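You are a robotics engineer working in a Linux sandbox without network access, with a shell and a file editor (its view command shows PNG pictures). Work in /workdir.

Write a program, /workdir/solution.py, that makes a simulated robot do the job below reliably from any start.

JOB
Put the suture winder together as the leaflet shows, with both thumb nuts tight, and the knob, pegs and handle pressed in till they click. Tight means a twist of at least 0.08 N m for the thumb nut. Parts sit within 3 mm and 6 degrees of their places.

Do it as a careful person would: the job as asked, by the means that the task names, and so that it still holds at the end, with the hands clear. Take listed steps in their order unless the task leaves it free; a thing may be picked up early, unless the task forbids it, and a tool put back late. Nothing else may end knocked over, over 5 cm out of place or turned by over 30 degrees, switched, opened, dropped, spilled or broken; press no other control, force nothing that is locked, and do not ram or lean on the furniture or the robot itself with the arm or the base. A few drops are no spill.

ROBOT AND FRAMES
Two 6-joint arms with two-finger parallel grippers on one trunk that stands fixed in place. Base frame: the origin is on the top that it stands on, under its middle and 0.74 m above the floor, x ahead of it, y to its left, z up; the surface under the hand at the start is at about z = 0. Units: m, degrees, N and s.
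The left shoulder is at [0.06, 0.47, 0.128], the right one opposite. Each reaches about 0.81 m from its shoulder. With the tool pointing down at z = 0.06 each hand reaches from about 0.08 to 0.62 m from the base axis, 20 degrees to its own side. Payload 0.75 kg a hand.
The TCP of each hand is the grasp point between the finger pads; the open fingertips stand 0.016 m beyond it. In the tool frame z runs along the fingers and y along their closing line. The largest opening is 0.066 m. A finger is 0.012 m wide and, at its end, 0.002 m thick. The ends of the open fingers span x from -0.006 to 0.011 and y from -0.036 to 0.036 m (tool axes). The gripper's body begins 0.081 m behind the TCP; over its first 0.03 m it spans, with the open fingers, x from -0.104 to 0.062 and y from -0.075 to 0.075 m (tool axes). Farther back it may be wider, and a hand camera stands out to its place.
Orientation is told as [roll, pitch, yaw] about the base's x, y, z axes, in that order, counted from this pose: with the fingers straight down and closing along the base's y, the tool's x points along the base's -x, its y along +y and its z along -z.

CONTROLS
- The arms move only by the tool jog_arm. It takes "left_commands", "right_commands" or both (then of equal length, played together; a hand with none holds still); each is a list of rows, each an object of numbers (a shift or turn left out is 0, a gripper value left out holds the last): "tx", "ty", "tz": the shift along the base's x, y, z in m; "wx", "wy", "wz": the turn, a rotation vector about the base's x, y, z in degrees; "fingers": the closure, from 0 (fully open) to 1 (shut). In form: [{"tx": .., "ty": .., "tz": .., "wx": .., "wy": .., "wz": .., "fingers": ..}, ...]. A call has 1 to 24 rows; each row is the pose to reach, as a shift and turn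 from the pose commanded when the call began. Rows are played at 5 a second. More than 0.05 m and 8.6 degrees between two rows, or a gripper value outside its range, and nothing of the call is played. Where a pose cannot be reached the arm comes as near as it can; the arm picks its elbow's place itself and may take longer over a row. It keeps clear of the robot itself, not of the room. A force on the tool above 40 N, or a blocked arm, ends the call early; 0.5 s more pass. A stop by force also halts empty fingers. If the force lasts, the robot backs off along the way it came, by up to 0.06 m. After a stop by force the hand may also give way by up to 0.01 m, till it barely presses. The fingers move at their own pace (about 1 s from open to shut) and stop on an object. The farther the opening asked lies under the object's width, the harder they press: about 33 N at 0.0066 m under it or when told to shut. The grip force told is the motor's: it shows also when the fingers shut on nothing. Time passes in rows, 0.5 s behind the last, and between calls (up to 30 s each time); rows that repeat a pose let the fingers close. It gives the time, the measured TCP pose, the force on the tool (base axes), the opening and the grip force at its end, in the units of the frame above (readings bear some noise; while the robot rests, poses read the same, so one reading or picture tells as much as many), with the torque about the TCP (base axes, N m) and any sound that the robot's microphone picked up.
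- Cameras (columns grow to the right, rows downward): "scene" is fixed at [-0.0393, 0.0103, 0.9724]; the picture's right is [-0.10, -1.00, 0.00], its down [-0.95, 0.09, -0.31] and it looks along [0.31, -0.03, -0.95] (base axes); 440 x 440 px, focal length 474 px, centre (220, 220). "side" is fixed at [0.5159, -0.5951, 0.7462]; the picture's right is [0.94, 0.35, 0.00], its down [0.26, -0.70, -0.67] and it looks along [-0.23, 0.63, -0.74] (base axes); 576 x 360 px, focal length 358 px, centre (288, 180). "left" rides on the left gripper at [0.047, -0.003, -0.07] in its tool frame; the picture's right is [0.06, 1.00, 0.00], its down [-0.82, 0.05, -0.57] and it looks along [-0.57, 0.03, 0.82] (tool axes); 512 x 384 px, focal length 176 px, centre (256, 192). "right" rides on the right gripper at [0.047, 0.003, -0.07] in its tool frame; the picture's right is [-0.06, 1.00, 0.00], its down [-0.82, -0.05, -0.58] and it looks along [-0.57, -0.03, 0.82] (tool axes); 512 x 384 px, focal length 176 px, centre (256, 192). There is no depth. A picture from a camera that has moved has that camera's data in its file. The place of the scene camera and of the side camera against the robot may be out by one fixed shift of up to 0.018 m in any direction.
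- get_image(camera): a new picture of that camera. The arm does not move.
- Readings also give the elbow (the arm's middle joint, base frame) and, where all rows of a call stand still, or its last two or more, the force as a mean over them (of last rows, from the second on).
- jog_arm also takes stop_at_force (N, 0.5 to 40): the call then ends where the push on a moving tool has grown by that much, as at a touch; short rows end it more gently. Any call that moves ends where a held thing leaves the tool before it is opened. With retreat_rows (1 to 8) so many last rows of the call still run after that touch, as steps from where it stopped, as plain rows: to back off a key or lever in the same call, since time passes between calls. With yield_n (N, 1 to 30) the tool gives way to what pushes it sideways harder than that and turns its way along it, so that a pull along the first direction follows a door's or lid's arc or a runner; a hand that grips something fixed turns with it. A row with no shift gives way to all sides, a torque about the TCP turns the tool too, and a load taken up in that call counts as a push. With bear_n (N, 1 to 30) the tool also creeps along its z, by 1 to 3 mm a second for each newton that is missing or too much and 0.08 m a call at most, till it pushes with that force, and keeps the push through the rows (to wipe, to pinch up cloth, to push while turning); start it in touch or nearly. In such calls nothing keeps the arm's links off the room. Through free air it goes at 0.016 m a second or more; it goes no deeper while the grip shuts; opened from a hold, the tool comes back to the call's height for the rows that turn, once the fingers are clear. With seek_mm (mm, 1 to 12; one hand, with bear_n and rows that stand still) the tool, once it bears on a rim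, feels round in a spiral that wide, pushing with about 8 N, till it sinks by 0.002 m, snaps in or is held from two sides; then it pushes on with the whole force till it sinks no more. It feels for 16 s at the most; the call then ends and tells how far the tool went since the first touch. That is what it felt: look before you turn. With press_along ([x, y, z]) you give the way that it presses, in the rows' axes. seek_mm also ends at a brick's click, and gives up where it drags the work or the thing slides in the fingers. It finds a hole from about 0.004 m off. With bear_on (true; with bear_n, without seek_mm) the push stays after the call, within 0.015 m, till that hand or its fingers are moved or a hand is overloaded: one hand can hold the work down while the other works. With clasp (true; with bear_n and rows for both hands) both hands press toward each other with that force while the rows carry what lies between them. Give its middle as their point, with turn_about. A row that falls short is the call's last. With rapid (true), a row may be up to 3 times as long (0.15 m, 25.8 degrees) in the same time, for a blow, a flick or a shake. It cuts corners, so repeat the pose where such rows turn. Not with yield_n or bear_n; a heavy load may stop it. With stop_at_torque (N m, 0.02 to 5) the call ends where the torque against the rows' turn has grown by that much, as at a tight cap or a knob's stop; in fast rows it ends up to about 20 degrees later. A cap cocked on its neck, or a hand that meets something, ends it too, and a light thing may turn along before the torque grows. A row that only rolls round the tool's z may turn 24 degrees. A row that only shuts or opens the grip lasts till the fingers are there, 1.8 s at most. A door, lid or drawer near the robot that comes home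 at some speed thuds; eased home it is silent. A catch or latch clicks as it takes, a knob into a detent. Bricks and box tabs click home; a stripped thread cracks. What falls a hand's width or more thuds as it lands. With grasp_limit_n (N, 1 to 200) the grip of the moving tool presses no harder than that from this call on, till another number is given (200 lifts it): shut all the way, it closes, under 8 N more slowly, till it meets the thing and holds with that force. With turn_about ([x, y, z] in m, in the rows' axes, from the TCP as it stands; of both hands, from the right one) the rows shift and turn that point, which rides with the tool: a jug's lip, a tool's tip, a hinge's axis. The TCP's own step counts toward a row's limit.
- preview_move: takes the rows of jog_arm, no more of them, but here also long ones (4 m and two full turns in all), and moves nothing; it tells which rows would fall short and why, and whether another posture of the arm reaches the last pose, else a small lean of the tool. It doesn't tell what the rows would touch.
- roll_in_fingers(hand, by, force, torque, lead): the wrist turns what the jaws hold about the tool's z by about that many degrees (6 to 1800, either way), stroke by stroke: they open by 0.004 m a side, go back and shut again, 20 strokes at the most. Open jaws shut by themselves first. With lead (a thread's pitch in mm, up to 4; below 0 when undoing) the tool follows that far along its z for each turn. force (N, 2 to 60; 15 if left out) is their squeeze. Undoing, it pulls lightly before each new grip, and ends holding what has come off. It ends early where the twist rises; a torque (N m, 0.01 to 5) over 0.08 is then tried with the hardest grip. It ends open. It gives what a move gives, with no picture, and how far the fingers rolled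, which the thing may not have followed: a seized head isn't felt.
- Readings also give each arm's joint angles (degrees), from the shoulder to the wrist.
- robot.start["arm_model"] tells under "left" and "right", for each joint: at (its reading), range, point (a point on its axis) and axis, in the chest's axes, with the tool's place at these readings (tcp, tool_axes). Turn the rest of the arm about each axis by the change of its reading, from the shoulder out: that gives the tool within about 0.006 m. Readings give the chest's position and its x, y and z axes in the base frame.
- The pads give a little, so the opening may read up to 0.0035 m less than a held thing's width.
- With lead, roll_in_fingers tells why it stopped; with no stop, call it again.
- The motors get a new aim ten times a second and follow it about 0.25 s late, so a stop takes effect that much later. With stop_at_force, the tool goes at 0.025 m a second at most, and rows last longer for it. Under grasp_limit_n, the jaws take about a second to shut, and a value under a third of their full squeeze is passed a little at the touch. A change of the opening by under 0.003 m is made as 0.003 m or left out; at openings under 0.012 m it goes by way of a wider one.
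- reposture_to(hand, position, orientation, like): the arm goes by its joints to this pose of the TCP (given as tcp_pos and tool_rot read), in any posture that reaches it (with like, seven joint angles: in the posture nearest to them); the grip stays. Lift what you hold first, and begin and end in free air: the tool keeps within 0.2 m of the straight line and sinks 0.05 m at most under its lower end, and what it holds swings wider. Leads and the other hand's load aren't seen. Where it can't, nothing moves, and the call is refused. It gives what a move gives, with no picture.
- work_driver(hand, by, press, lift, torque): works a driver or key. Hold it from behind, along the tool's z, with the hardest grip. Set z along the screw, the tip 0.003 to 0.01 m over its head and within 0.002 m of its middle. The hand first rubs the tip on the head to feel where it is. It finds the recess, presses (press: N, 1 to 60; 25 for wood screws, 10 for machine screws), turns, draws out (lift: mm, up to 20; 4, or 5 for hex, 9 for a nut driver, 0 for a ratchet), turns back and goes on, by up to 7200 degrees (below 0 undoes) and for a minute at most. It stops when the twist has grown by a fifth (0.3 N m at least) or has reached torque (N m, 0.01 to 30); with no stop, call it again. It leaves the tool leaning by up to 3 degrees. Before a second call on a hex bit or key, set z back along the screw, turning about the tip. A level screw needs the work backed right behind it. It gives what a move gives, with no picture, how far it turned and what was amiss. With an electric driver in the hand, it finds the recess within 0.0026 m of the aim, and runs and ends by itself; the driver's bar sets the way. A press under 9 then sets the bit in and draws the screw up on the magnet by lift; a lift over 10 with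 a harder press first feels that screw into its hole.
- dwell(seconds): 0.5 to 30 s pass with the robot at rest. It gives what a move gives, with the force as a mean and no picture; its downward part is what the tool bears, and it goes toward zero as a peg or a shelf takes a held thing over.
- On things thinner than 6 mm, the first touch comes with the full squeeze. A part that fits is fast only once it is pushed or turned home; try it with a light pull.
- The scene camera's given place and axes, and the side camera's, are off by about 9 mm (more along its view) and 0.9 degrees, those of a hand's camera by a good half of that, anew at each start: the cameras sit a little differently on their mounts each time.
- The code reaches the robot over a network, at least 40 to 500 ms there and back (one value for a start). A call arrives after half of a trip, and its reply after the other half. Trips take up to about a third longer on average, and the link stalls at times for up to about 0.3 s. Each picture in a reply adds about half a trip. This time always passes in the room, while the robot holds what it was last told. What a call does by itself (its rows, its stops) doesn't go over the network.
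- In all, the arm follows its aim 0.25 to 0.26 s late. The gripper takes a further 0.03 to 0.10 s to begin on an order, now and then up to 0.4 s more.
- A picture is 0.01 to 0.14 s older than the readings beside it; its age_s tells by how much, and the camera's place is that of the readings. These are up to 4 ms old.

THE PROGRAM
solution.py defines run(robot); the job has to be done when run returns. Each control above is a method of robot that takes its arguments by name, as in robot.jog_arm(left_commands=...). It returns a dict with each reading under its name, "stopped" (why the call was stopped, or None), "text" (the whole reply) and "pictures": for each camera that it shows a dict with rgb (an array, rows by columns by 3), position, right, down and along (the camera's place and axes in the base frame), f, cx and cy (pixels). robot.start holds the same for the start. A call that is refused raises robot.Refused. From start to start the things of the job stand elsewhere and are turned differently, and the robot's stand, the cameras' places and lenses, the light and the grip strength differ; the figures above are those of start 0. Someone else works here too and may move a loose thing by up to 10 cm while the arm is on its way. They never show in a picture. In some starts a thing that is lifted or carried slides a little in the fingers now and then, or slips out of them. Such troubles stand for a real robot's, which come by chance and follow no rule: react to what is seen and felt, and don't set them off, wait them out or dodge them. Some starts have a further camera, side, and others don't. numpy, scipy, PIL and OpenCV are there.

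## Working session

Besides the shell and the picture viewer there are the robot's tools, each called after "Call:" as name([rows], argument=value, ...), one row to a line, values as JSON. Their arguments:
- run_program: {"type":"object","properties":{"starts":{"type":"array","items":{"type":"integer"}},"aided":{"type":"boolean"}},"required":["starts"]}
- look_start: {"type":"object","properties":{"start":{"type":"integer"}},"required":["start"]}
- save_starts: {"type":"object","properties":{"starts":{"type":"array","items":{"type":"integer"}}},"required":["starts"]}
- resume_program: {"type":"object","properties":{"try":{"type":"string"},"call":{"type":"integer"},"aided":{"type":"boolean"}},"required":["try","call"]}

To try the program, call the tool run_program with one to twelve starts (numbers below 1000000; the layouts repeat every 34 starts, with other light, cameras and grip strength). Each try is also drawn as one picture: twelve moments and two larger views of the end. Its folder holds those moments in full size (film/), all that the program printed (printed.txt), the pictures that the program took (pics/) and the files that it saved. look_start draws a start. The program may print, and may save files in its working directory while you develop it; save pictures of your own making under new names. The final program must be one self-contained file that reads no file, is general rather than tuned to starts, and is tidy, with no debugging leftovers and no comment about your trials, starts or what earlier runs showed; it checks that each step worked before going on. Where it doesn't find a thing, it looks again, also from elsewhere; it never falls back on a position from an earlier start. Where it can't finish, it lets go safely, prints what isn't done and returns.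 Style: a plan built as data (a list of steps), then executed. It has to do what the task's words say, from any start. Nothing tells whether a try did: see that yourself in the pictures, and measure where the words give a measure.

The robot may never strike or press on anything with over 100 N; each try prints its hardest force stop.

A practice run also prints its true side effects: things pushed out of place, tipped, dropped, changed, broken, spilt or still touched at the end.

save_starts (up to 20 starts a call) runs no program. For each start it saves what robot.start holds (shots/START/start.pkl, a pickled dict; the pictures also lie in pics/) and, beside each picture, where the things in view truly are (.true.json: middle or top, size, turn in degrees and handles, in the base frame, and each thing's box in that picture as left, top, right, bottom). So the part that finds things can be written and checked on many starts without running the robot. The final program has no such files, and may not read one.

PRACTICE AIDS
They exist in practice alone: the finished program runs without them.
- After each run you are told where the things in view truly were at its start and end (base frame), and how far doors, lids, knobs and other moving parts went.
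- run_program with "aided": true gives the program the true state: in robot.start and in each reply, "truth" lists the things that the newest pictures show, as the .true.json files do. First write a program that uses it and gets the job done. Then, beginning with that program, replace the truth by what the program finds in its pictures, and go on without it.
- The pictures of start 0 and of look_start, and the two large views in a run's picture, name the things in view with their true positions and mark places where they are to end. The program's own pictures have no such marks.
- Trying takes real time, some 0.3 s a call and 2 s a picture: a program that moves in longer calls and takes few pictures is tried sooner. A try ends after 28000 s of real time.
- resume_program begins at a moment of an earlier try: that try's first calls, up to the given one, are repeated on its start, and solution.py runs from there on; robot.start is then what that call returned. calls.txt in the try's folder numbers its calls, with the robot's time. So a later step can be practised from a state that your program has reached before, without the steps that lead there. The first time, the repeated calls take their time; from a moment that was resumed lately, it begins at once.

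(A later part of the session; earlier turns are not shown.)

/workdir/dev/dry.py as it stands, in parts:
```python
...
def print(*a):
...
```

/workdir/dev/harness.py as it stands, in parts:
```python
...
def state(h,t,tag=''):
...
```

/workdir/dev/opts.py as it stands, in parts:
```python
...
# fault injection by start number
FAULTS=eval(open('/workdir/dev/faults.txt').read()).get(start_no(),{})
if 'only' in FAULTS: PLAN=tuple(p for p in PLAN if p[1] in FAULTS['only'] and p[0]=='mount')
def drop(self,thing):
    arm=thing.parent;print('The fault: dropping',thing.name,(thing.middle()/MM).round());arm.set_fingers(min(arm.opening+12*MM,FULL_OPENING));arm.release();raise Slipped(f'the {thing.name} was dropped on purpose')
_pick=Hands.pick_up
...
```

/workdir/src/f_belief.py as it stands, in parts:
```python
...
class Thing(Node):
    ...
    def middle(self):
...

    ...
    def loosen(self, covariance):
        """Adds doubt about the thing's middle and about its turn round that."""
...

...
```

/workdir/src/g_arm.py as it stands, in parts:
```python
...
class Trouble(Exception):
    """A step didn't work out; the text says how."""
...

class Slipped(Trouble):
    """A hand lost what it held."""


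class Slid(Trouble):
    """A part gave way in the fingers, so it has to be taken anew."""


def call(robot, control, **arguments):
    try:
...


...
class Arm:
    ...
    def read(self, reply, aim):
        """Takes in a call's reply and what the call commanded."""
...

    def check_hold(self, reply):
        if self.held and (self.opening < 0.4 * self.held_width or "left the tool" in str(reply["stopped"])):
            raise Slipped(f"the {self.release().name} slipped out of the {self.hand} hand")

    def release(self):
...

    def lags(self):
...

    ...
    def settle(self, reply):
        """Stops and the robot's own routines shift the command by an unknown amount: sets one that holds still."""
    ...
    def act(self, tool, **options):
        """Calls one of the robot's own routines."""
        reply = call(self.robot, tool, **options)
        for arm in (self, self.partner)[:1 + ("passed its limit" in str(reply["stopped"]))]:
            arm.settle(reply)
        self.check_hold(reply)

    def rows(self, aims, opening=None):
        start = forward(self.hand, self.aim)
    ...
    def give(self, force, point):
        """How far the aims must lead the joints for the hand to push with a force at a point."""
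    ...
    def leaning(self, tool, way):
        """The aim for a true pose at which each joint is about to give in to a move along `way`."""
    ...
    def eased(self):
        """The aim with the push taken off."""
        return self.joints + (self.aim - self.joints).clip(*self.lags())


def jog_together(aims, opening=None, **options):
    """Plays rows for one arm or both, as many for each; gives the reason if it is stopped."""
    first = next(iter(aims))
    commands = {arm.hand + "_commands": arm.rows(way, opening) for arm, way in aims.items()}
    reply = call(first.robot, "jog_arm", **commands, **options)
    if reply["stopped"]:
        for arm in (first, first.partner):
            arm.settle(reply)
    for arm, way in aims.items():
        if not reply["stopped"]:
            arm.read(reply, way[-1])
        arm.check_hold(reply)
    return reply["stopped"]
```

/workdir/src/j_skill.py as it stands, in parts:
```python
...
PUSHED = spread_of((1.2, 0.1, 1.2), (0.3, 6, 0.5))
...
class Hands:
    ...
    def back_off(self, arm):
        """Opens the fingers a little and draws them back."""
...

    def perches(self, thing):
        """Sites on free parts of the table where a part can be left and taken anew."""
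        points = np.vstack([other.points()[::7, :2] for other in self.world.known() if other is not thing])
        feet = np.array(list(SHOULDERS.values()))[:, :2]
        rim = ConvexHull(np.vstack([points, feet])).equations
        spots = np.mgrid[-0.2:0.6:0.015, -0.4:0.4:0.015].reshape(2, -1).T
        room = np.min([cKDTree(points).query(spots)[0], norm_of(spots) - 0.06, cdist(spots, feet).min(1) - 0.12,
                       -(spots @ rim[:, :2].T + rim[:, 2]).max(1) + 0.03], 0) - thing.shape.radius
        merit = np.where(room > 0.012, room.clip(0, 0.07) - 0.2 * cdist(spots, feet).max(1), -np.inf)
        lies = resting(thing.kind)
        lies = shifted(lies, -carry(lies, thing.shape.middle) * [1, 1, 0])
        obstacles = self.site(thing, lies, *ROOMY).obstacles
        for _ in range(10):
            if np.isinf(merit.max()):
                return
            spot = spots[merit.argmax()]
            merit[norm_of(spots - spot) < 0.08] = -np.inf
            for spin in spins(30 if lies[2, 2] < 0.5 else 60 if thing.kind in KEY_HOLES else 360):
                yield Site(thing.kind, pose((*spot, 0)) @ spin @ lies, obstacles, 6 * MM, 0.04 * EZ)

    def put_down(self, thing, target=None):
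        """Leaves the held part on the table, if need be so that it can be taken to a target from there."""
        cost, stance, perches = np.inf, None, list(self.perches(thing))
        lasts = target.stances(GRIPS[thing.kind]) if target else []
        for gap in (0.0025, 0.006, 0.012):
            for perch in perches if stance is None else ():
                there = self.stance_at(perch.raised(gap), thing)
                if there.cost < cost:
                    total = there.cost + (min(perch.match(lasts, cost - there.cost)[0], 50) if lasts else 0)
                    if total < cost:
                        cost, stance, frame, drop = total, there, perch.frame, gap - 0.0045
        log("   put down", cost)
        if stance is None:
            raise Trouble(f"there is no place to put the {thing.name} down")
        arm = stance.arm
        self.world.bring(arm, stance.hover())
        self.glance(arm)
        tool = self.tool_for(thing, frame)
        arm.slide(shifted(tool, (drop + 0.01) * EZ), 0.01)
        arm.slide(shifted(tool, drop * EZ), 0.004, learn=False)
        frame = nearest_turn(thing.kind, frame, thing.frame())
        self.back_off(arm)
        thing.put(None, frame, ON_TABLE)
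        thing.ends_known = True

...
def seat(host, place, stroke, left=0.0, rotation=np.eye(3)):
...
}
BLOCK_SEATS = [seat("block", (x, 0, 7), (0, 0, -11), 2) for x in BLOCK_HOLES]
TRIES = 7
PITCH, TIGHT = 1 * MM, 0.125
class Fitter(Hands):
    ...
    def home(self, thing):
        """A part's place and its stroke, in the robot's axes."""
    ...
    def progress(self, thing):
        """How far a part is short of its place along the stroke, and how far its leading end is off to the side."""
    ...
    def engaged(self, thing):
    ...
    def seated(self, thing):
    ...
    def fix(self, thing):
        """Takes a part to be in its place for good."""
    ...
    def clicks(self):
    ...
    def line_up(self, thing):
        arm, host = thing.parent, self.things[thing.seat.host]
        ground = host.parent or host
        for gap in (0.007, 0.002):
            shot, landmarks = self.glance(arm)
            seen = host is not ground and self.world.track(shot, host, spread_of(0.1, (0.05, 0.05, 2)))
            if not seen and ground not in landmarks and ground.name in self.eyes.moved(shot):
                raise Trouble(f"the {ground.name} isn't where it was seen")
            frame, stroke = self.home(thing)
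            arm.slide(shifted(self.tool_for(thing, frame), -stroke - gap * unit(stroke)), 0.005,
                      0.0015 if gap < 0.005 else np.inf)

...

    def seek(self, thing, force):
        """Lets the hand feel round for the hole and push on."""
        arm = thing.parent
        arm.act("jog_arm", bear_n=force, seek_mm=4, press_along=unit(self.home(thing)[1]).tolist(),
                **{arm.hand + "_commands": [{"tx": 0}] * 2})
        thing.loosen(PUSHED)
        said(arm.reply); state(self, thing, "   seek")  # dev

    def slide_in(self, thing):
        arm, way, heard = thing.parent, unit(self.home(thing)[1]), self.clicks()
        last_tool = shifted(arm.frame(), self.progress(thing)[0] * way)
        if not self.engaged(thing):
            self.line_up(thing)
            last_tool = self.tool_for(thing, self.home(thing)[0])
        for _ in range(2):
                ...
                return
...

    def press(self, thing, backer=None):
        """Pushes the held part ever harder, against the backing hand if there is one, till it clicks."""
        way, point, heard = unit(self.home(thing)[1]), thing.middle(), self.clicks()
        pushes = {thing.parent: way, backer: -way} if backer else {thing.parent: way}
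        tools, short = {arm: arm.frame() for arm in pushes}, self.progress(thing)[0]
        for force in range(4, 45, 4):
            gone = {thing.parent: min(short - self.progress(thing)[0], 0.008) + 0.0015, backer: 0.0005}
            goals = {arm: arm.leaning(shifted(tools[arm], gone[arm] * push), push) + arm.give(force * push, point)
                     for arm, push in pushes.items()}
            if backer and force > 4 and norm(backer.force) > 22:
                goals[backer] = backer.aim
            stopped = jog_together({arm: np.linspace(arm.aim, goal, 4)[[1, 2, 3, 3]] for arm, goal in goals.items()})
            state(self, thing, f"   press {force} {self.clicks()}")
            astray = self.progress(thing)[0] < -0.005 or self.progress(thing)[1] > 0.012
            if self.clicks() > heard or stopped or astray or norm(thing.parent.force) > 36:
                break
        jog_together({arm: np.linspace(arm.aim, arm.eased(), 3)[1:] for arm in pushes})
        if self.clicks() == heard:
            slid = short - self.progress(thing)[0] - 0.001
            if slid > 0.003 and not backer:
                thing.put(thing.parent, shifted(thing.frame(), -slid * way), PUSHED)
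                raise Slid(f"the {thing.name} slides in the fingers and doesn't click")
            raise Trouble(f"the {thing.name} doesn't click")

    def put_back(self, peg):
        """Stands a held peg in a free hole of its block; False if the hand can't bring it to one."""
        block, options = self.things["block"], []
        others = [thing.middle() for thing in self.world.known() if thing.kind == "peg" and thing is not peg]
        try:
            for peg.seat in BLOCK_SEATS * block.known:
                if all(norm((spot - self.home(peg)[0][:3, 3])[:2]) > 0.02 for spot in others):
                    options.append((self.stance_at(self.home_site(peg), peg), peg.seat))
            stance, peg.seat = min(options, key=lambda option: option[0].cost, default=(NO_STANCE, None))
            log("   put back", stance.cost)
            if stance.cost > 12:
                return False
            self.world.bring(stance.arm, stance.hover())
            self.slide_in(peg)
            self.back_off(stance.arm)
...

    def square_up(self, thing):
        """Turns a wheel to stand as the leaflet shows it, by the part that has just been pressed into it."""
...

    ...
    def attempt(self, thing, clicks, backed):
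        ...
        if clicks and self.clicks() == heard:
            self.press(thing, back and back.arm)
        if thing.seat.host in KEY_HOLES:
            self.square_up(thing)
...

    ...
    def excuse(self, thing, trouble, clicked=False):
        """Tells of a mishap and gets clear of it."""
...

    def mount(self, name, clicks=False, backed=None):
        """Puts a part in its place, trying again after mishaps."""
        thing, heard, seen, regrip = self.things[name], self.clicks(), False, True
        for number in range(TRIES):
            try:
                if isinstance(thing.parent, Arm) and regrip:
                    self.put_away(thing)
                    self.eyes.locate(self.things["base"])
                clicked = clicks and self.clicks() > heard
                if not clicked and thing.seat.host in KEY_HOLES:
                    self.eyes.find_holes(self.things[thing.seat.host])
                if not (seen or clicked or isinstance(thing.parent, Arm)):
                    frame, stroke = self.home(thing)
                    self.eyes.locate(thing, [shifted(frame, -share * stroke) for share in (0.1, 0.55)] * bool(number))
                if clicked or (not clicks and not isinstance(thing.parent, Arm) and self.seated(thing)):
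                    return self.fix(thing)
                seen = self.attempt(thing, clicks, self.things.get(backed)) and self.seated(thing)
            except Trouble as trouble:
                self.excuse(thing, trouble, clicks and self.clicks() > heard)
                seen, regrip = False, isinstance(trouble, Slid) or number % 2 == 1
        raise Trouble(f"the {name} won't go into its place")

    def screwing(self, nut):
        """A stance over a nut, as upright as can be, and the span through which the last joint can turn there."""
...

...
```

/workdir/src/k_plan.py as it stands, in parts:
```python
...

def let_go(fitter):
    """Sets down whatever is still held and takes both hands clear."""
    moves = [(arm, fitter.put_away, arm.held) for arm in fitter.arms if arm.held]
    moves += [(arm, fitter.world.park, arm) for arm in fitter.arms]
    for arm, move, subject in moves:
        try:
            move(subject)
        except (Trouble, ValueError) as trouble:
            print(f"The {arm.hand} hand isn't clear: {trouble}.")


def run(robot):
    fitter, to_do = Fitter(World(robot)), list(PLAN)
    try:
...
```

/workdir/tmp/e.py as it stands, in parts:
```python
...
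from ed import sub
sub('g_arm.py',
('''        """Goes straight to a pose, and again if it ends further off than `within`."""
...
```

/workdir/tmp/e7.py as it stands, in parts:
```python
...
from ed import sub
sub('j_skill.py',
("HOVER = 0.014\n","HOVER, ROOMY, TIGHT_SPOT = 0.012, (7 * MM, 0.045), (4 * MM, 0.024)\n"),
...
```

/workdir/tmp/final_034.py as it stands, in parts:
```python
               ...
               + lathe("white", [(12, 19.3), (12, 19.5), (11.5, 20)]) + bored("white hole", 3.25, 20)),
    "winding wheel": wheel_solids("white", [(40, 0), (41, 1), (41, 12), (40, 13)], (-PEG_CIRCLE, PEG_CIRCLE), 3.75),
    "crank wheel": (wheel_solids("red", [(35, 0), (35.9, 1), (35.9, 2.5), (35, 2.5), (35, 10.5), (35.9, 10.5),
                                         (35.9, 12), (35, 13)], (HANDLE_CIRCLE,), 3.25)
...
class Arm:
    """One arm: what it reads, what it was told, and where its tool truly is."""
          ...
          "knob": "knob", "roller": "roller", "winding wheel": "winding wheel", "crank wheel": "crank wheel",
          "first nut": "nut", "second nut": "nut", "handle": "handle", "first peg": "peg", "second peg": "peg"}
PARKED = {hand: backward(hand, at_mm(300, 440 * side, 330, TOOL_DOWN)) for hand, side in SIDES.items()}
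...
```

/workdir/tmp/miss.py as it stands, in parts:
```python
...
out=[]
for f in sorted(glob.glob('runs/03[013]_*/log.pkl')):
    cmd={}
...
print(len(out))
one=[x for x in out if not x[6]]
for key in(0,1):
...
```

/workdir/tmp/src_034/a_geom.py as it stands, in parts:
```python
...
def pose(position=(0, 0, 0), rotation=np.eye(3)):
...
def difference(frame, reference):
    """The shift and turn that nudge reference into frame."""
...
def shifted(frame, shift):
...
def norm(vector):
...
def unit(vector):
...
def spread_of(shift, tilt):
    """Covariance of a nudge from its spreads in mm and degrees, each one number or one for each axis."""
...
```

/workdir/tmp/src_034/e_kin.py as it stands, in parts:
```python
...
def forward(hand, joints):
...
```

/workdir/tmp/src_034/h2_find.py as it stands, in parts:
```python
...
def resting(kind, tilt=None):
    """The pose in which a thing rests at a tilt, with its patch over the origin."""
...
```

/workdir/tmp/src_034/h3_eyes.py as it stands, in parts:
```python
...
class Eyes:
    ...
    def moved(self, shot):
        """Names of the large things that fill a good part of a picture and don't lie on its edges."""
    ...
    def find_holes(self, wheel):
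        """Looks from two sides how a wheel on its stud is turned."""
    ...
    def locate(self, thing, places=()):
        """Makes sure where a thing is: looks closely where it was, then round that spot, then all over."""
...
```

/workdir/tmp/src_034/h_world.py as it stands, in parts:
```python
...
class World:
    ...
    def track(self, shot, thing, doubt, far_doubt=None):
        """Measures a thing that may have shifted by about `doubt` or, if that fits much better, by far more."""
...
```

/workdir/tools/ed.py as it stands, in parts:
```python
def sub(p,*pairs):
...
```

```bash
cd /workdir && sed -e "s/runs\/03\[013\]_/runs\/03[0135]_/" -e "s/if not x\[6\]\]/if x[6]]/" tmp/miss.py > tmp/miss2.py && python3 tmp/miss2.py | head -14; sed -e "s/runs\/03\[013\]_\*/runs\/035_start[46]/" tmp/miss.py | sed -e '/^one=/,$d' > tmp/miss3.py; cat >> tmp/miss3.py <<'E'
for x in out:
    if ('start6' in x[2] and 293<x[3]<303) or ('start4' in x[2] and 248<x[3]<258): print('%.0f %.1f'%x[:2],*x[2:6])
E
python3 tmp/miss3.py; grep -n "second peg" -A14 runs/031_start18/dev.txt | grep -n -i -B3 -A3 "blocked\|Skipping" | cut -c1-200 | head -20
```

```text
19105
[18.2 33.1 48.  54. ]
54 5.2 033_start43 178 knob 4
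53 5.4 035_start6/ 300 knob 4
48 4.5 030_start14 181 knob 4
48 4.6 035_start6/ 301 knob 2
46 4.3 033_start43 177 knob 4
46 4.9 035_start6/ 299 knob 4
45 4.0 030_start15 179 knob 4
44 4.0 030_start9/ 150 knob 4
43 4.0 030_start6/ 177 knob 4
43 4.3 030_start7/ 162 knob 4
41 3.8 030_start14 180 knob 4
39 3.1 030_start15 178 knob 4
833
5 1.3 035_start4/ 249 axle 10
23 18.4 035_start4/ 251 axle 9
22 18.5 035_start4/ 253 axle 7
29 23.3 035_start4/ 255 axle 6
31 24.7 035_start4/ 256 axle 8
32 25.0 035_start4/ 257 axle 8
13 2.3 035_start6/ 294 knob 3
18 2.7 035_start6/ 295 knob 4
14 1.7 035_start6/ 295 knob 4
21 3.6 035_start6/ 296 knob 4
22 2.5 035_start6/ 296 knob 4
25 4.2 035_start6/ 297 knob 4
30 3.4 035_start6/ 297 knob 4
25 4.2 035_start6/ 298 knob 4
38 4.1 035_start6/ 298 knob 4
25 4.2 035_start6/ 299 knob 4
46 4.9 035_start6/ 299 knob 4
32 4.8 035_start6/ 300 knob 4
53 5.4 035_start6/ 300 knob 4
19 3.5 035_start6/ 301 knob 2
48 4.6 035_start6/ 301 knob 2
27 4.3 035_start6/ 302 knob 2
```

```bash
cd /workdir && cat tools/ed.py | head -30 && cat > tmp/e1.py <<'E'
import sys;sys.path.insert(0,'tools')
from ed import sub
sub('g_arm.py',
('''class Slid(Trouble):
    """A part gave way in the fingers, so it has to be taken anew."""


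''',''),
('''            raise Slipped(f"the {self.release().name} slipped out of the {self.hand} hand")
''','''            thing = self.release()
            thing.put(None, pose(thing.middle() * [1, 1, 0]) @ resting(thing.kind), ON_TABLE)
            raise Trouble(f"the {thing.name} slipped out of the {self.hand} hand")
'''),
('''class Slipped(Trouble):
    """A hand lost what it held."""


''',''),
('''        """Calls one of the robot's own routines."""''','''        """Calls one of the robot's own routines; gives the reason why it stopped."""'''),
('''            arm.settle(reply)
        self.check_hold(reply)
''','''            arm.settle(reply)
        self.check_hold(reply)
        return reply["stopped"]
'''),
('''        return self.joints + (self.aim - self.joints).clip(*self.lags())
''','''        return self.joints + (self.aim - self.joints).clip(*self.lags())

    def fell_short(self):
        """Whether the tool is much farther from its command than the joints' lags explain."""
        miss = difference(*forward(self.hand, np.array([self.aim, self.eased()])))
        return norm(miss[:3]) > 0.025 or norm(miss[3:]) > 6 * DEG
'''),
(('def jog_together(','    return reply["stopped"]\n'),'''def jog_together(aims, opening=None, pushing=False, **options):
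    """Plays rows for one arm or both, as many for each; gives the reason if it is stopped."""
    first = next(iter(aims))
    commands = {arm.hand + "_commands": arm.rows(way, opening) for arm, way in aims.items()}
    reply = call(first.robot, "jog_arm", **commands, **options)
    stopped = reply["stopped"]
    if not stopped:
        for arm, way in aims.items():
            arm.read(reply, way[-1])
        stopped = "fell short" if not pushing and any(arm.fell_short() for arm in aims) else None
    if stopped:
        for arm in (first, first.partner):
            arm.settle(reply)
    for arm in aims:
        arm.check_hold(reply)
    return stopped
'''))
E
grep -n "Slipped" src/*.py dev/*.py | cut -c1-140
```

```text
def sub(p,*pairs):
    p='/workdir/src/'+p if not p.startswith('/') else p
    s=open(p).read()
    for a,b in pairs:
        if isinstance(a,tuple): i=s.index(a[0]);j=s.index(a[1],i) if a[1] else len(s);s=s[:i]+b+s[j:]
        else:
            assert a in s,(p,a);s=s.replace(a,b)
    open(p,'w').write(s)
src/g_arm.py:20:class Slipped(Trouble):
src/g_arm.py:108:            raise Slipped(f"the {self.release().name} slipped out of the {self.hand} hand")
dev/opts.py:6:    arm=thing.parent;print('The fault: dropping',thing.name,(thing.middle()/MM).round());arm.set_fingers(min(arm.opening+12*MM
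```

```bash
cd /workdir && sed -i "s/(('def jog_together(','    return reply\[\"stopped\"\]\\\\n'),/(('def jog_together(',None),/" tmp/e1.py && grep -n "def jog_together(" tmp/e1.py | head -2 | cut -c1-80 && cat >> tmp/e1.py <<'E'
sub('j_skill.py',
('''BLOCK_SEATS = [seat("block", (x, 0, 7), (0, 0, -11), 2) for x in BLOCK_HOLES]
''',''),
('''    def perches(self, thing):
''','''    def perches(self, thing, tilt=None):
'''),
('''        lies = resting(thing.kind)
''','''        lies = resting(thing.kind, tilt)
'''),
('''    def put_down(self, thing, target=None):''','''    def put_down(self, thing, target=None, tilt=None):'''),
('''list(self.perches(thing))''','''list(self.perches(thing, tilt))'''),
('''        ground = host.parent or host
        for gap''','''        for gap'''),
('''            seen = host is not ground and self.world.track(shot, host, spread_of(0.1, (0.05, 0.05, 2)))
            if not seen and ground not in landmarks and ground.name in self.eyes.moved(shot):
                raise Trouble(f"the {ground.name} isn't where it was seen")
''','''            seen = host.kind in KEY_HOLES and self.world.track(shot, host, spread_of(0.1, (0.05, 0.05, 2)))
            if not seen and self.things["base"] not in landmarks and "base" in self.eyes.moved(shot):
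                raise Trouble("the base isn't where it was seen")
'''),
(('    def seek(self','    def slide_in('),'''    def seek(self, thing, force):
        """Lets the hand feel round for the hole and push on; whether it found it."""
        arm = thing.parent
        stopped = arm.act("jog_arm", bear_n=force, seek_mm=4, press_along=unit(self.home(thing)[1]).tolist(),
                          **{arm.hand + "_commands": [{"tx": 0}] * 2})
        thing.loosen(PUSHED)
        state(self, thing, f"   seek {force} {str(stopped)[30:50]} {self.clicks()}")
        return "sank" in str(stopped)

'''),
(('    def press(self','    def square_up('),'''    def press(self, thing, backer=None):
        """Pushes the held part ever harder, against the backing hand if there is one; whether it clicks.

        A part that isn't backed is held by its sides, so it is pushed no farther than its catch can be.
        """
        way, point, heard = unit(self.home(thing)[1]), thing.middle(), self.clicks()
        pushes = {thing.parent: way, backer: -way} if backer else {thing.parent: way}
        tools, start, travel = {arm: arm.frame() for arm in pushes}, self.progress(thing)[0], 0.0
        for force in range(4, 45 if backer else 25, 4):
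            gone = {thing.parent: min(travel, 0.008 if backer else 0.004) + 0.0015, backer: 0.0005}
            goals = {arm: arm.leaning(shifted(tools[arm], gone[arm] * push), push) + arm.give(force * push, point)
                     for arm, push in pushes.items()}
            if backer and force > 4 and norm(backer.force) > 22:
                goals[backer] = backer.aim
            stopped = jog_together({arm: np.linspace(arm.aim, goal, 4)[[1, 2, 3, 3]] for arm, goal in goals.items()},
                                   pushing=True)
            state(self, thing, f"   press {force} {self.clicks()}")
            short, aside = self.progress(thing)
            travel = start - short
            astray = short < -0.005 or aside > 0.012 or (travel > 0.0065 and not backer)
            if self.clicks() > heard or stopped or astray or norm(thing.parent.force) > 36:
                break
        jog_together({arm: np.linspace(arm.aim, arm.eased(), 3)[1:] for arm in pushes})
        if self.clicks() == heard and travel > 0.004 and not backer:
            thing.put(thing.parent, shifted(thing.frame(), (0.001 - travel) * way), PUSHED)
        return self.clicks() > heard

    def click_in(self, thing, backer):
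        """Presses a part home. One that doesn't click may stand on its hole's rim, so the hand feels for the hole;
        if it is in there and still doesn't click, it is left standing, to be taken anew."""
        arm, heard = thing.parent, self.clicks()
        if not self.press(thing, backer) and not backer:
            if self.seek(thing, 24) and self.clicks() == heard and self.engaged(thing):
                self.back_off(arm)
        if self.clicks() == heard:
            raise Trouble(f"the {thing.name} doesn't click")

'''),
('''            self.press(thing, back and back.arm)
''','''            self.click_in(thing, back and back.arm)
'''),
(('    def mount(self','    def screwing('),'''    def mount(self, name, clicks=False, backed=None):
        """Puts a part in its place, trying again after mishaps; every other time with a new grip."""
        thing, heard, seen = self.things[name], self.clicks(), False
        for number in range(TRIES):
            try:
                if isinstance(thing.parent, Arm) and number % 2 == 0 and thing.kind != "peg":
                    self.put_down(thing)
                    self.eyes.locate(self.things["base"])
                clicked = clicks and self.clicks() > heard
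                if not clicked and thing.seat.host in KEY_HOLES:
                    self.eyes.find_holes(self.things[thing.seat.host])
                if not (seen or clicked or isinstance(thing.parent, Arm)):
                    frame, stroke = self.home(thing)
                    self.eyes.locate(thing, [shifted(frame, -share * stroke) for share in (0.1, 0.55)] * bool(number))
                if clicked or (not clicks and not isinstance(thing.parent, Arm) and self.seated(thing)):
                    return self.fix(thing)
                seen = self.attempt(thing, clicks, self.things.get(backed)) and self.seated(thing)
            except Trouble as trouble:
                self.excuse(thing, trouble, clicks and self.clicks() > heard)
                seen = False
        raise Trouble(f"the {name} won't go into its place")

'''))
sub('k_plan.py',
(('def let_go(','def run('),'''def let_go(fitter):
    """Sets down whatever is still held, a peg on its end, and takes both hands clear."""
    moves = [(arm, functools.partial(fitter.put_down, arm.held, tilt=0 if arm.held.kind == "peg" else None))
             for arm in fitter.arms if arm.held]
    moves += [(arm, functools.partial(fitter.world.park, arm)) for arm in fitter.arms]
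    for arm, move in moves:
        try:
            move()
        except (Trouble, ValueError) as trouble:
            print(f"The {arm.hand} hand isn't clear: {trouble}.")


'''))
E
python3 tmp/e1.py && diff <(grep -n "def mount" -A22 tmp/src_034/j_skill.py | cut -d- -f2-) <(grep -n "def mount" -A22 src/j_skill.py| cut -d- -f2-); grep -n "def line_up" -A14 tmp/src_034/j_skill.py
```

```text
34:(('def jog_together(',None),'''def jog_together(aims, opening=None, pushing=F
1,3c1,3
< 428:    def mount(self, name, clicks=False, backed=None):
<         """Puts a part in its place, trying again after mishaps."""
<         thing, heard, seen, mishaps = self.things[name], self.clicks(), False, 0
---
> 450:    def mount(self, name, clicks=False, backed=None):
>         """Puts a part in its place, trying again after mishaps; every other time with a new grip."""
>         thing, heard, seen = self.things[name], self.clicks(), False
6c6
<                 if isinstance(thing.parent, Arm) and mishaps % 2 == 0:
---
>                 if isinstance(thing.parent, Arm) and number % 2 == 0 and thing.kind != "peg":
10,11c10,11
<                 if not clicked and SEATS[name].host in KEY_HOLES:
<                     self.eyes.find_holes(self.things[SEATS[name].host])
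---
>                 if not clicked and thing.seat.host in KEY_HOLES:
>                     self.eyes.find_holes(self.things[thing.seat.host])
20c20
<                 seen, mishaps = False, mishaps + 1
---
>                 seen = False
262:    def line_up(self, thing):
263-        arm, host = thing.parent, self.things[SEATS[thing.name].host]
264-        for gap in (0.007, 0.002):
265-            shot, landmarks = self.glance(arm)
266-            if host.name != "base":
267-                landmarks += [self.world.track(shot, host, spread_of(0.1, (0.05, 0.05, 2))) and self.things["base"]]
268-            if self.things["base"] not in landmarks and "base" in self.eyes.moved(shot):
269-                raise Trouble("the base isn't where it was seen")
270-            frame, stroke = self.home(thing)
271-            arm.slide(shifted(self.tool_for(thing, frame), -stroke - gap * unit(stroke)), 0.005,
272-                      0.0015 if gap < 0.005 else np.inf)
273-
274-    def feed(self, thing, last_tool):
275-        """Slides the held part along its stroke as far as it goes without force; False if it sticks before."""
276-        arm, way, left = thing.parent, unit(self.home(thing)[1]), SEATS[thing.name].left
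```

```bash
cd /workdir && python3 - <<'E'
s=open('dev/opts.py').read()
s=s.replace("arm.release();raise Slipped(f'the {thing.name} was dropped on purpose')","arm.check_hold({'stopped':'left the tool'})")
open('dev/opts.py','w').write(s)
only=('winding wheel','crank wheel','handle','first peg','second peg')
F={s:{'only':only,'handle':'rim','first peg':'rim','second peg':'rim'} for s in(1,2,3,42,7,8)}
open('dev/faults.txt','w').write(repr(F))
E
python3 tools/build.py | cut -c1-200; cat solution.py | head -20
```

```text
unused def tighten
unused const _
undefined set() lines 2608
exec(open('/workdir/dev/lib.py').read()); exec(open('/workdir/dev/harness.py').read())
exec(open('/workdir/dev/main.py').read())
```

Call:
run_program(starts=[1,2,3,42,7,8])

```text
start 1: the program ran to its end; ended at 819 s after 429 calls; force stops 0; side effects: none; picture: runs/036_start1/film.png
truly, at the start (base frame, m): winder base middle [0.351, 0.006, 0.04], turned -98.0 degrees; yellow line reel middle [0.41, 0.369, 0.055], turned -49.0 degrees; reel axle middle [0.319, 0.392, 0.022], turned -169.0 degrees; guide roller middle [0.217, 0.171, 0.01], turned 59.0 degrees; winding wheel middle [0.122, 0.062, 0.014], turned 81.0 degrees; crank wheel middle [0.046, -0.157, 0.014], turned -132.0 degrees; axle knob middle [0.323, 0.317, 0.022], turned -178.0 degrees; thumb nut middle [0.175, -0.241, 0.006], turned -93.0 degrees; thumb nut middle [0.328, -0.405, 0.006], turned -163.0 degrees; winding peg middle [0.346, -0.204, 0.038], turned -107.0 degrees; winding peg middle [0.334, -0.247, 0.038], turned -107.0 degrees; crank handle middle [0.156, -0.147, 0.008], turned -154.0 degrees; peg block middle [0.333, -0.247, 0.009], turned -107.0 degrees; spool rest middle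 [0.37, 0.368, 0.017], turned -88.0 degrees; leaflet middle [0.583, 0.008, 0.133], turned -91.0 degrees
truly, at the end (base frame, m): winder base middle [0.351, 0.006, 0.04], turned -98.0 degrees; yellow line reel middle [0.41, 0.369, 0.055], turned -49.0 degrees; reel axle middle [0.319, 0.392, 0.022], turned -169.0 degrees; guide roller middle [0.217, 0.171, 0.01], turned 59.0 degrees; winding wheel middle [0.313, -0.018, 0.032], turned -98.0 degrees; crank wheel middle [0.351, -0.086, 0.032], turned -115.0 degrees; axle knob middle [0.323, 0.317, 0.022], turned -178.0 degrees; thumb nut middle [0.175, -0.241, 0.006], turned -93.0 degrees; thumb nut middle [0.328, -0.405, 0.006], turned -163.0 degrees; winding peg middle [0.309, -0.046, 0.052], turned -68.0 degrees; winding peg middle [0.29, 0.006, 0.035], turned -40.0 degrees; crank handle middle [0.34, -0.109, 0.043], turned 146.0 degrees; spool rest middle [0.37, 0.368, 0.017], turned -88.0 degrees; peg block middle [0.333, -0.248, 0.009], turned -107.0 degrees
The fault: on the rim handle
Mishap with the handle: the handle doesn't click.
The fault: on the rim first peg
Mishap with the first peg: the first peg doesn't click.
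Mishap with the first peg: the first peg slipped out of the right hand.
Mishap with the first peg: the first peg isn't where it was seen.
Skipping a view: the right arm fell short.
Skipping a view: the right arm fell short.
Skipping a view: the right arm fell short.
Skipping a view: the right arm fell short.
Mishap with the first peg: the first peg isn't where it was seen.
Skipping a view: the right arm fell short.
Skipping a view: the right arm fell short.
Skipping a view: the right arm fell short.
Skipping a view: the robot refused reposture_to (it found no way there; nothing moved).
Skipping a view: the right arm fell short.
Skipping a view: the right arm fell short.
Mishap with the first peg: the first peg isn't where it was seen.
Mishap with the first peg: no hand can take the first peg from where it lies to its place.
Mishap with the first peg: no hand can take the first peg from where it lies to its place.
Giving (dev goes on): the first peg won't go into its place
The fault: on the rim second peg
calls 429 shots 92 real 645 cpu 190

start 2: the program ran to its end; ended at 1149 s after 518 calls; force stops 0; side effects: none; picture: runs/036_start2/film.png
truly, at the start (base frame, m): winder base middle [0.314, -0.003, 0.04], turned -86.0 degrees; yellow line reel middle [0.328, 0.254, 0.055], turned -48.0 degrees; reel axle middle [0.237, 0.275, 0.022], turned -168.0 degrees; guide roller middle [0.155, 0.317, 0.01], turned 47.0 degrees; winding wheel middle [0.374, -0.419, 0.014], turned -110.0 degrees; crank wheel middle [0.063, -0.12, 0.014], turned -155.0 degrees; axle knob middle [0.242, 0.201, 0.022], turned -177.0 degrees; thumb nut middle [0.129, -0.252, 0.006], turned 11.0 degrees; thumb nut middle [0.581, -0.297, 0.006], turned -111.0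 degrees; winding peg middle [0.41, -0.215, 0.038], turned -92.0 degrees; winding peg middle [0.408, -0.26, 0.038], turned -92.0 degrees; crank handle middle [0.218, -0.219, 0.008], turned -113.0 degrees; spool rest middle [0.288, 0.252, 0.017], turned -87.0 degrees; leaflet middle [0.532, 0.105, 0.133], turned -91.0 degrees; peg block middle [0.408, -0.26, 0.009], turned -92.0 degrees
truly, at the end (base frame, m): winder base middle [0.314, -0.003, 0.04], turned -86.0 degrees; yellow line reel middle [0.328, 0.254, 0.055], turned -48.0 degrees; reel axle middle [0.237, 0.275, 0.022], turned -168.0 degrees; guide roller middle [0.155, 0.317, 0.01], turned 47.0 degrees; winding wheel middle [0.281, -0.036, 0.032], turned 144.0 degrees; crank wheel middle [0.333, -0.094, 0.032], turned -87.0 degrees; axle knob middle [0.242, 0.201, 0.022], turned -177.0 degrees; thumb nut middle [0.129, -0.252, 0.006], turned 11.0 degrees; thumb nut middle [0.581, -0.297, 0.006], turned -111.0 degrees; winding peg middle [0.172, -0.008, 0.004], turned -109.0 degrees; winding peg middle [0.091, -0.1, 0.004], turned -91.0 degrees; crank handle middle [0.334, -0.119, 0.043], turned -65.0 degrees; spool rest middle [0.288, 0.252, 0.017], turned -87.0 degrees; peg block middle [0.406, -0.26, 0.009], turned -91.0 degrees
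The fault: on the rim handle
The fault: on the rim first peg
Mishap with the first peg: the first peg doesn't click.
Mishap with the first peg: the first peg doesn't click.
Mishap with the first peg: the first peg doesn't click.
Mishap with the first peg: the first peg doesn't click.
Mishap with the first peg: the first peg doesn't click.
Mishap with the first peg: the first peg doesn't click.
Mishap with the first peg: the first peg doesn't click.
Giving (dev goes on): the first peg won't go into its place
The fault: on the rim second peg
Mishap with the second peg: the second peg doesn't click.
Mishap with the second peg: the second peg doesn't click.
Mishap with the second peg: the second peg doesn't click.
Mishap with the second peg: the second peg doesn't click.
Mishap with the second peg: the second peg doesn't click.
Mishap with the second peg: the second peg doesn't click.
Mishap with the second peg: the second peg doesn't click.
Giving (dev goes on): the second peg won't go into its place
calls 518 shots 114 real 856 cpu 47

start 3: the program ran to its end; ended at 775 s after 405 calls; force stops 0; side effects: none; picture: runs/036_start3/film.png
truly, at the start (base frame, m): winder base middle [0.345, 0.009, 0.04], turned -85.0 degrees; yellow line reel middle [0.428, 0.32, 0.055], turned -55.0 degrees; reel axle middle [0.339, 0.351, 0.022], turned -175.0 degrees; guide roller middle [0.198, -0.123, 0.01], turned 66.0 degrees; winding wheel middle [0.453, -0.228, 0.014], turned -114.0 degrees; crank wheel middle [0.497, -0.383, 0.014], turned -15.0 degrees; axle knob middle [0.336, 0.277, 0.022], turned 176.0 degrees; thumb nut middle [0.118, -0.277, 0.006], turned -16.0 degrees; thumb nut middle [0.342, -0.224, 0.006], turned 110.0 degrees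; winding peg middle [0.217, -0.191, 0.038], turned -63.0 degrees; winding peg middle [0.237, -0.231, 0.038], turned -63.0 degrees; crank handle middle [0.386, -0.359, 0.008], turned -80.0 degrees; peg block middle [0.237, -0.231, 0.009], turned -63.0 degrees; leaflet middle [0.633, -0.008, 0.133], turned -89.0 degrees; spool rest middle [0.388, 0.322, 0.017], turned -94.0 degrees
truly, at the end (base frame, m): winder base middle [0.345, 0.009, 0.04], turned -85.0 degrees; yellow line reel middle [0.428, 0.32, 0.055], turned -55.0 degrees; reel axle middle [0.339, 0.351, 0.022], turned -175.0 degrees; guide roller middle [0.198, -0.123, 0.01], turned 66.0 degrees; winding wheel middle [0.313, -0.024, 0.032], turned 97.0 degrees; crank wheel middle [0.366, -0.081, 0.032], turned -86.0 degrees; axle knob middle [0.336, 0.277, 0.022], turned 176.0 degrees; thumb nut middle [0.118, -0.277, 0.006], turned -16.0 degrees; thumb nut middle [0.342, -0.224, 0.006], turned 110.0 degrees; winding peg middle [0.227, -0.046, 0.004], turned -40.0 degrees; winding peg middle [0.31, 0.006, 0.052], turned -30.0 degrees; crank handle middle [0.367, -0.106, 0.043], turned -85.0 degrees; spool rest middle [0.388, 0.322, 0.017], turned -94.0 degrees; peg block middle [0.236, -0.232, 0.009], turned -62.0 degrees
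The fault: on the rim handle
Mishap with the handle: the handle doesn't click.
The fault: on the rim first peg
Mishap with the first peg: the first peg doesn't click.
Mishap with the first peg: the first peg doesn't click.
Mishap with the first peg: the first peg doesn't click.
Mishap with the first peg: the first peg doesn't click.
Mishap with the first peg: the first peg doesn't click.
Mishap with the first peg: the first peg doesn't click.
Mishap with the first peg: the first peg doesn't click.
Giving (dev goes on): the first peg won't go into its place
The fault: on the rim second peg
calls 405 shots 98 real 639 cpu 81

start 42: the program ran to its end; ended at 792 s after 386 calls; force stops 0; side effects: none; picture: runs/036_start42/film.png
truly, at the start (base frame, m): winder base middle [0.366, -0.032, 0.04], turned -89.0 degrees; yellow line reel middle [0.387, 0.235, 0.055], turned -62.0 degrees; reel axle middle [0.304, 0.278, 0.022], turned 178.0 degrees; guide roller middle [0.494, -0.061, 0.01], turned -45.0 degrees; winding wheel middle [0.441, -0.246, 0.014], turned -90.0 degrees; crank wheel middle [0.335, -0.284, 0.014], turned -68.0 degrees; axle knob middle [0.291, 0.204, 0.022], turned 169.0 degrees; thumb nut middle [0.148, -0.068, 0.006], turned -96.0 degrees; thumb nut middle [0.224, -0.106, 0.006], turned 72.0 degrees; winding peg middle [0.235, -0.216, 0.038], turned -102.0 degrees; winding peg middle [0.226, -0.26, 0.038], turned -102.0 degrees; crank handle middle [0.556, -0.414, 0.008], turned -30.0 degrees; peg block middle [0.226, -0.26, 0.009], turned -102.0 degrees; spool rest middle [0.348, 0.243, 0.017], turned -101.0 degrees; leaflet middle [0.633, -0.068, 0.133], turned -91.0 degrees
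truly, at the end (base frame, m): winder base middle [0.366, -0.032, 0.04], turned -89.0 degrees; yellow line reel middle [0.387, 0.235, 0.055], turned -62.0 degrees; reel axle middle [0.304, 0.278, 0.022], turned 178.0 degrees; guide roller middle [0.494, -0.061, 0.01], turned -45.0 degrees; winding wheel middle [0.332, -0.062, 0.032], turned -108.0 degrees; crank wheel middle [0.38, -0.125, 0.032], turned -86.0 degrees; axle knob middle [0.291, 0.204, 0.022], turned 169.0 degrees; thumb nut middle [0.148, -0.068, 0.006], turned -96.0 degrees; thumb nut middle [0.224, -0.106, 0.006], turned 72.0 degrees; winding peg middle [0.341, -0.035, 0.052], turned -69.0 degrees; winding peg middle [0.22, 0.007, 0.004], turned -20.0 degrees; crank handle middle [0.381, -0.15, 0.043], turned -52.0 degrees; peg block middle [0.226, -0.261, 0.009], turned -102.0 degrees; spool rest middle [0.348, 0.243, 0.017], turned -101.0 degrees
The fault: on the rim handle
The fault: on the rim first peg
The fault: on the rim second peg
Mishap with the second peg: the second peg doesn't click.
Mishap with the second peg: the second peg doesn't click.
Mishap with the second peg: the second peg doesn't click.
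Mishap with the second peg: the second peg doesn't click.
Mishap with the second peg: the second peg doesn't click.
Mishap with the second peg: the second peg doesn't click.
Mishap with the second peg: the second peg doesn't click.
Giving (dev goes on): the second peg won't go into its place
calls 386 shots 94 real 642 cpu 80

start 7: the program ran to its end; ended at 1335 s after 554 calls; force stops 0; side effects: none; picture: runs/036_start7/film.png
truly, at the start (base frame, m): winder base middle [0.233, 0.009, 0.04], turned 169.0 degrees; yellow line reel middle [0.291, 0.284, 0.055], turned -31.0 degrees; reel axle middle [0.198, 0.277, 0.022], turned -151.0 degrees; guide roller middle [0.424, -0.024, 0.01], turned -88.0 degrees; winding wheel middle [0.564, -0.346, 0.014], turned 60.0 degrees; crank wheel middle [0.385, -0.425, 0.014], turned 135.0 degrees; axle knob middle [0.225, 0.207, 0.022], turned -160.0 degrees; thumb nut middle [0.275, -0.21, 0.006], turned 160.0 degrees; thumb nut middle [0.287, -0.159, 0.006], turned -104.0 degrees; winding peg middle [0.369, -0.172, 0.038], turned -79.0 degrees; winding peg middle [0.377, -0.216, 0.038], turned -79.0 degrees; crank handle middle [0.207, -0.279, 0.008], turned -136.0 degrees; peg block middle [0.377, -0.216, 0.009], turned -79.0 degrees; spool rest middle [0.254, 0.27, 0.017], turned -70.0 degrees; leaflet middle [0.611, -0.026, 0.133], turned -95.0 degrees
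truly, at the end (base frame, m): winder base middle [0.233, 0.009, 0.04], turned 169.0 degrees; yellow line reel middle [0.291, 0.284, 0.055], turned -31.0 degrees; reel axle middle [0.198, 0.277, 0.022], turned -151.0 degrees; guide roller middle [0.424, -0.024, 0.01], turned -88.0 degrees; winding wheel middle [0.211, 0.049, 0.032], turned 6.0 degrees; crank wheel middle [0.14, 0.015, 0.032], turned 176.0 degrees; axle knob middle [0.225, 0.207, 0.022], turned -160.0 degrees; thumb nut middle [0.275, -0.21, 0.006], turned 160.0 degrees; thumb nut middle [0.287, -0.159, 0.006], turned -104.0 degrees; winding peg middle [0.091, -0.138, 0.004], turned -39.0 degrees; winding peg middle [0.192, -0.14, 0.004], turned 134.0 degrees; crank handle middle [0.115, 0.016, 0.043], turned -3.0 degrees; spool rest middle [0.254, 0.27, 0.017], turned -70.0 degrees; peg block middle [0.375, -0.218, 0.009], turned -79.0 degrees
The fault: on the rim handle
The fault: on the rim first peg
Mishap with the first peg: the first peg doesn't click.
Mishap with the first peg: the first peg doesn't click.
Mishap with the first peg: the first peg doesn't click.
Mishap with the first peg: the first peg doesn't click.
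Mishap with the first peg: the first peg doesn't click.
Mishap with the first peg: the first peg doesn't click.
Mishap with the first peg: the first peg doesn't click.
Giving (dev goes on): the first peg won't go into its place
The fault: on the rim second peg
Mishap with the second peg: the second peg doesn't click.
Mishap with the second peg: the second peg doesn't click.
Mishap with the second peg: the second peg doesn't click.
Mishap with the second peg: the second peg doesn't click.
Mishap with the second peg: the second peg doesn't click.
Mishap with the second peg: the second peg doesn't click.
Mishap with the second peg: the second peg doesn't click.
Giving (dev goes on): the second peg won't go into its place
calls 554 shots 114 real 953 cpu 55

start 8: the program ran to its end; ended at 1544 s after 728 calls; force stops 0; side effects: none; picture: runs/036_start8/film.png
truly, at the start (base frame, m): winder base middle [0.366, -0.032, 0.04], turned -89.0 degrees; yellow line reel middle [0.387, 0.235, 0.055], turned -62.0 degrees; reel axle middle [0.304, 0.278, 0.022], turned 178.0 degrees; guide roller middle [0.494, -0.061, 0.01], turned -45.0 degrees; winding wheel middle [0.441, -0.246, 0.014], turned -90.0 degrees; crank wheel middle [0.335, -0.284, 0.014], turned -68.0 degrees; axle knob middle [0.291, 0.204, 0.022], turned 169.0 degrees; thumb nut middle [0.148, -0.068, 0.006], turned -96.0 degrees; thumb nut middle [0.224, -0.106, 0.006], turned 72.0 degrees; winding peg middle [0.235, -0.216, 0.038], turned -102.0 degrees; winding peg middle [0.226, -0.26, 0.038], turned -102.0 degrees; crank handle middle [0.556, -0.414, 0.008], turned -30.0 degrees; spool rest middle [0.348, 0.243, 0.017], turned -101.0 degrees; peg block middle [0.226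, -0.26, 0.009], turned -102.0 degrees; leaflet middle [0.633, -0.068, 0.133], turned -91.0 degrees
truly, at the end (base frame, m): winder base middle [0.366, -0.032, 0.04], turned -89.0 degrees; yellow line reel middle [0.387, 0.235, 0.055], turned -62.0 degrees; reel axle middle [0.304, 0.278, 0.022], turned 178.0 degrees; guide roller middle [0.494, -0.061, 0.01], turned -45.0 degrees; winding wheel middle [0.331, -0.063, 0.032], turned -133.0 degrees; crank wheel middle [0.38, -0.124, 0.032], turned -138.0 degrees; axle knob middle [0.291, 0.204, 0.022], turned 169.0 degrees; thumb nut middle [0.148, -0.068, 0.006], turned -96.0 degrees; thumb nut middle [0.224, -0.106, 0.006], turned 72.0 degrees; winding peg middle [0.336, -0.313, 0.031], turned -96.0 degrees; winding peg middle [0.439, -0.285, 0.031], turned 154.0 degrees; crank handle middle [0.123, -0.005, 0.008], turned 58.0 degrees; peg block middle [0.224, -0.26, 0.009], turned -102.0 degrees; spool rest middle [0.348, 0.243, 0.017], turned -101.0 degrees
The fault: on the rim handle
Mishap with the handle: the handle doesn't click.
Mishap with the handle: the handle doesn't click.
Mishap with the handle: the handle doesn't click.
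Mishap with the handle: the handle doesn't click.
Mishap with the handle: the handle doesn't click.
Mishap with the handle: the handle doesn't click.
Mishap with the handle: the handle doesn't click.
Giving (dev goes on): the handle won't go into its place
The fault: on the rim first peg
Mishap with the first peg: the first peg doesn't click.
Mishap with the first peg: the first peg doesn't click.
Mishap with the first peg: the first peg doesn't click.
Mishap with the first peg: the first peg doesn't click.
Mishap with the first peg: the first peg doesn't click.
Mishap with the first peg: the first peg doesn't click.
Mishap with the first peg: the first peg doesn't click.
Giving (dev goes on): the first peg won't go into its place
The fault: on the rim second peg
Mishap with the second peg: the second peg doesn't click.
Mishap with the second peg: the second peg doesn't click.
Mishap with the second peg: the second peg doesn't click.
Mishap with the second peg: the second peg doesn't click.
Mishap with the second peg: the second peg doesn't click.
Mishap with the second peg: the second peg doesn't click.
Mishap with the second peg: the second peg doesn't click.
Giving (dev goes on): the second peg won't go into its place
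calls 728 shots 162 real 1121 cpu 105
```

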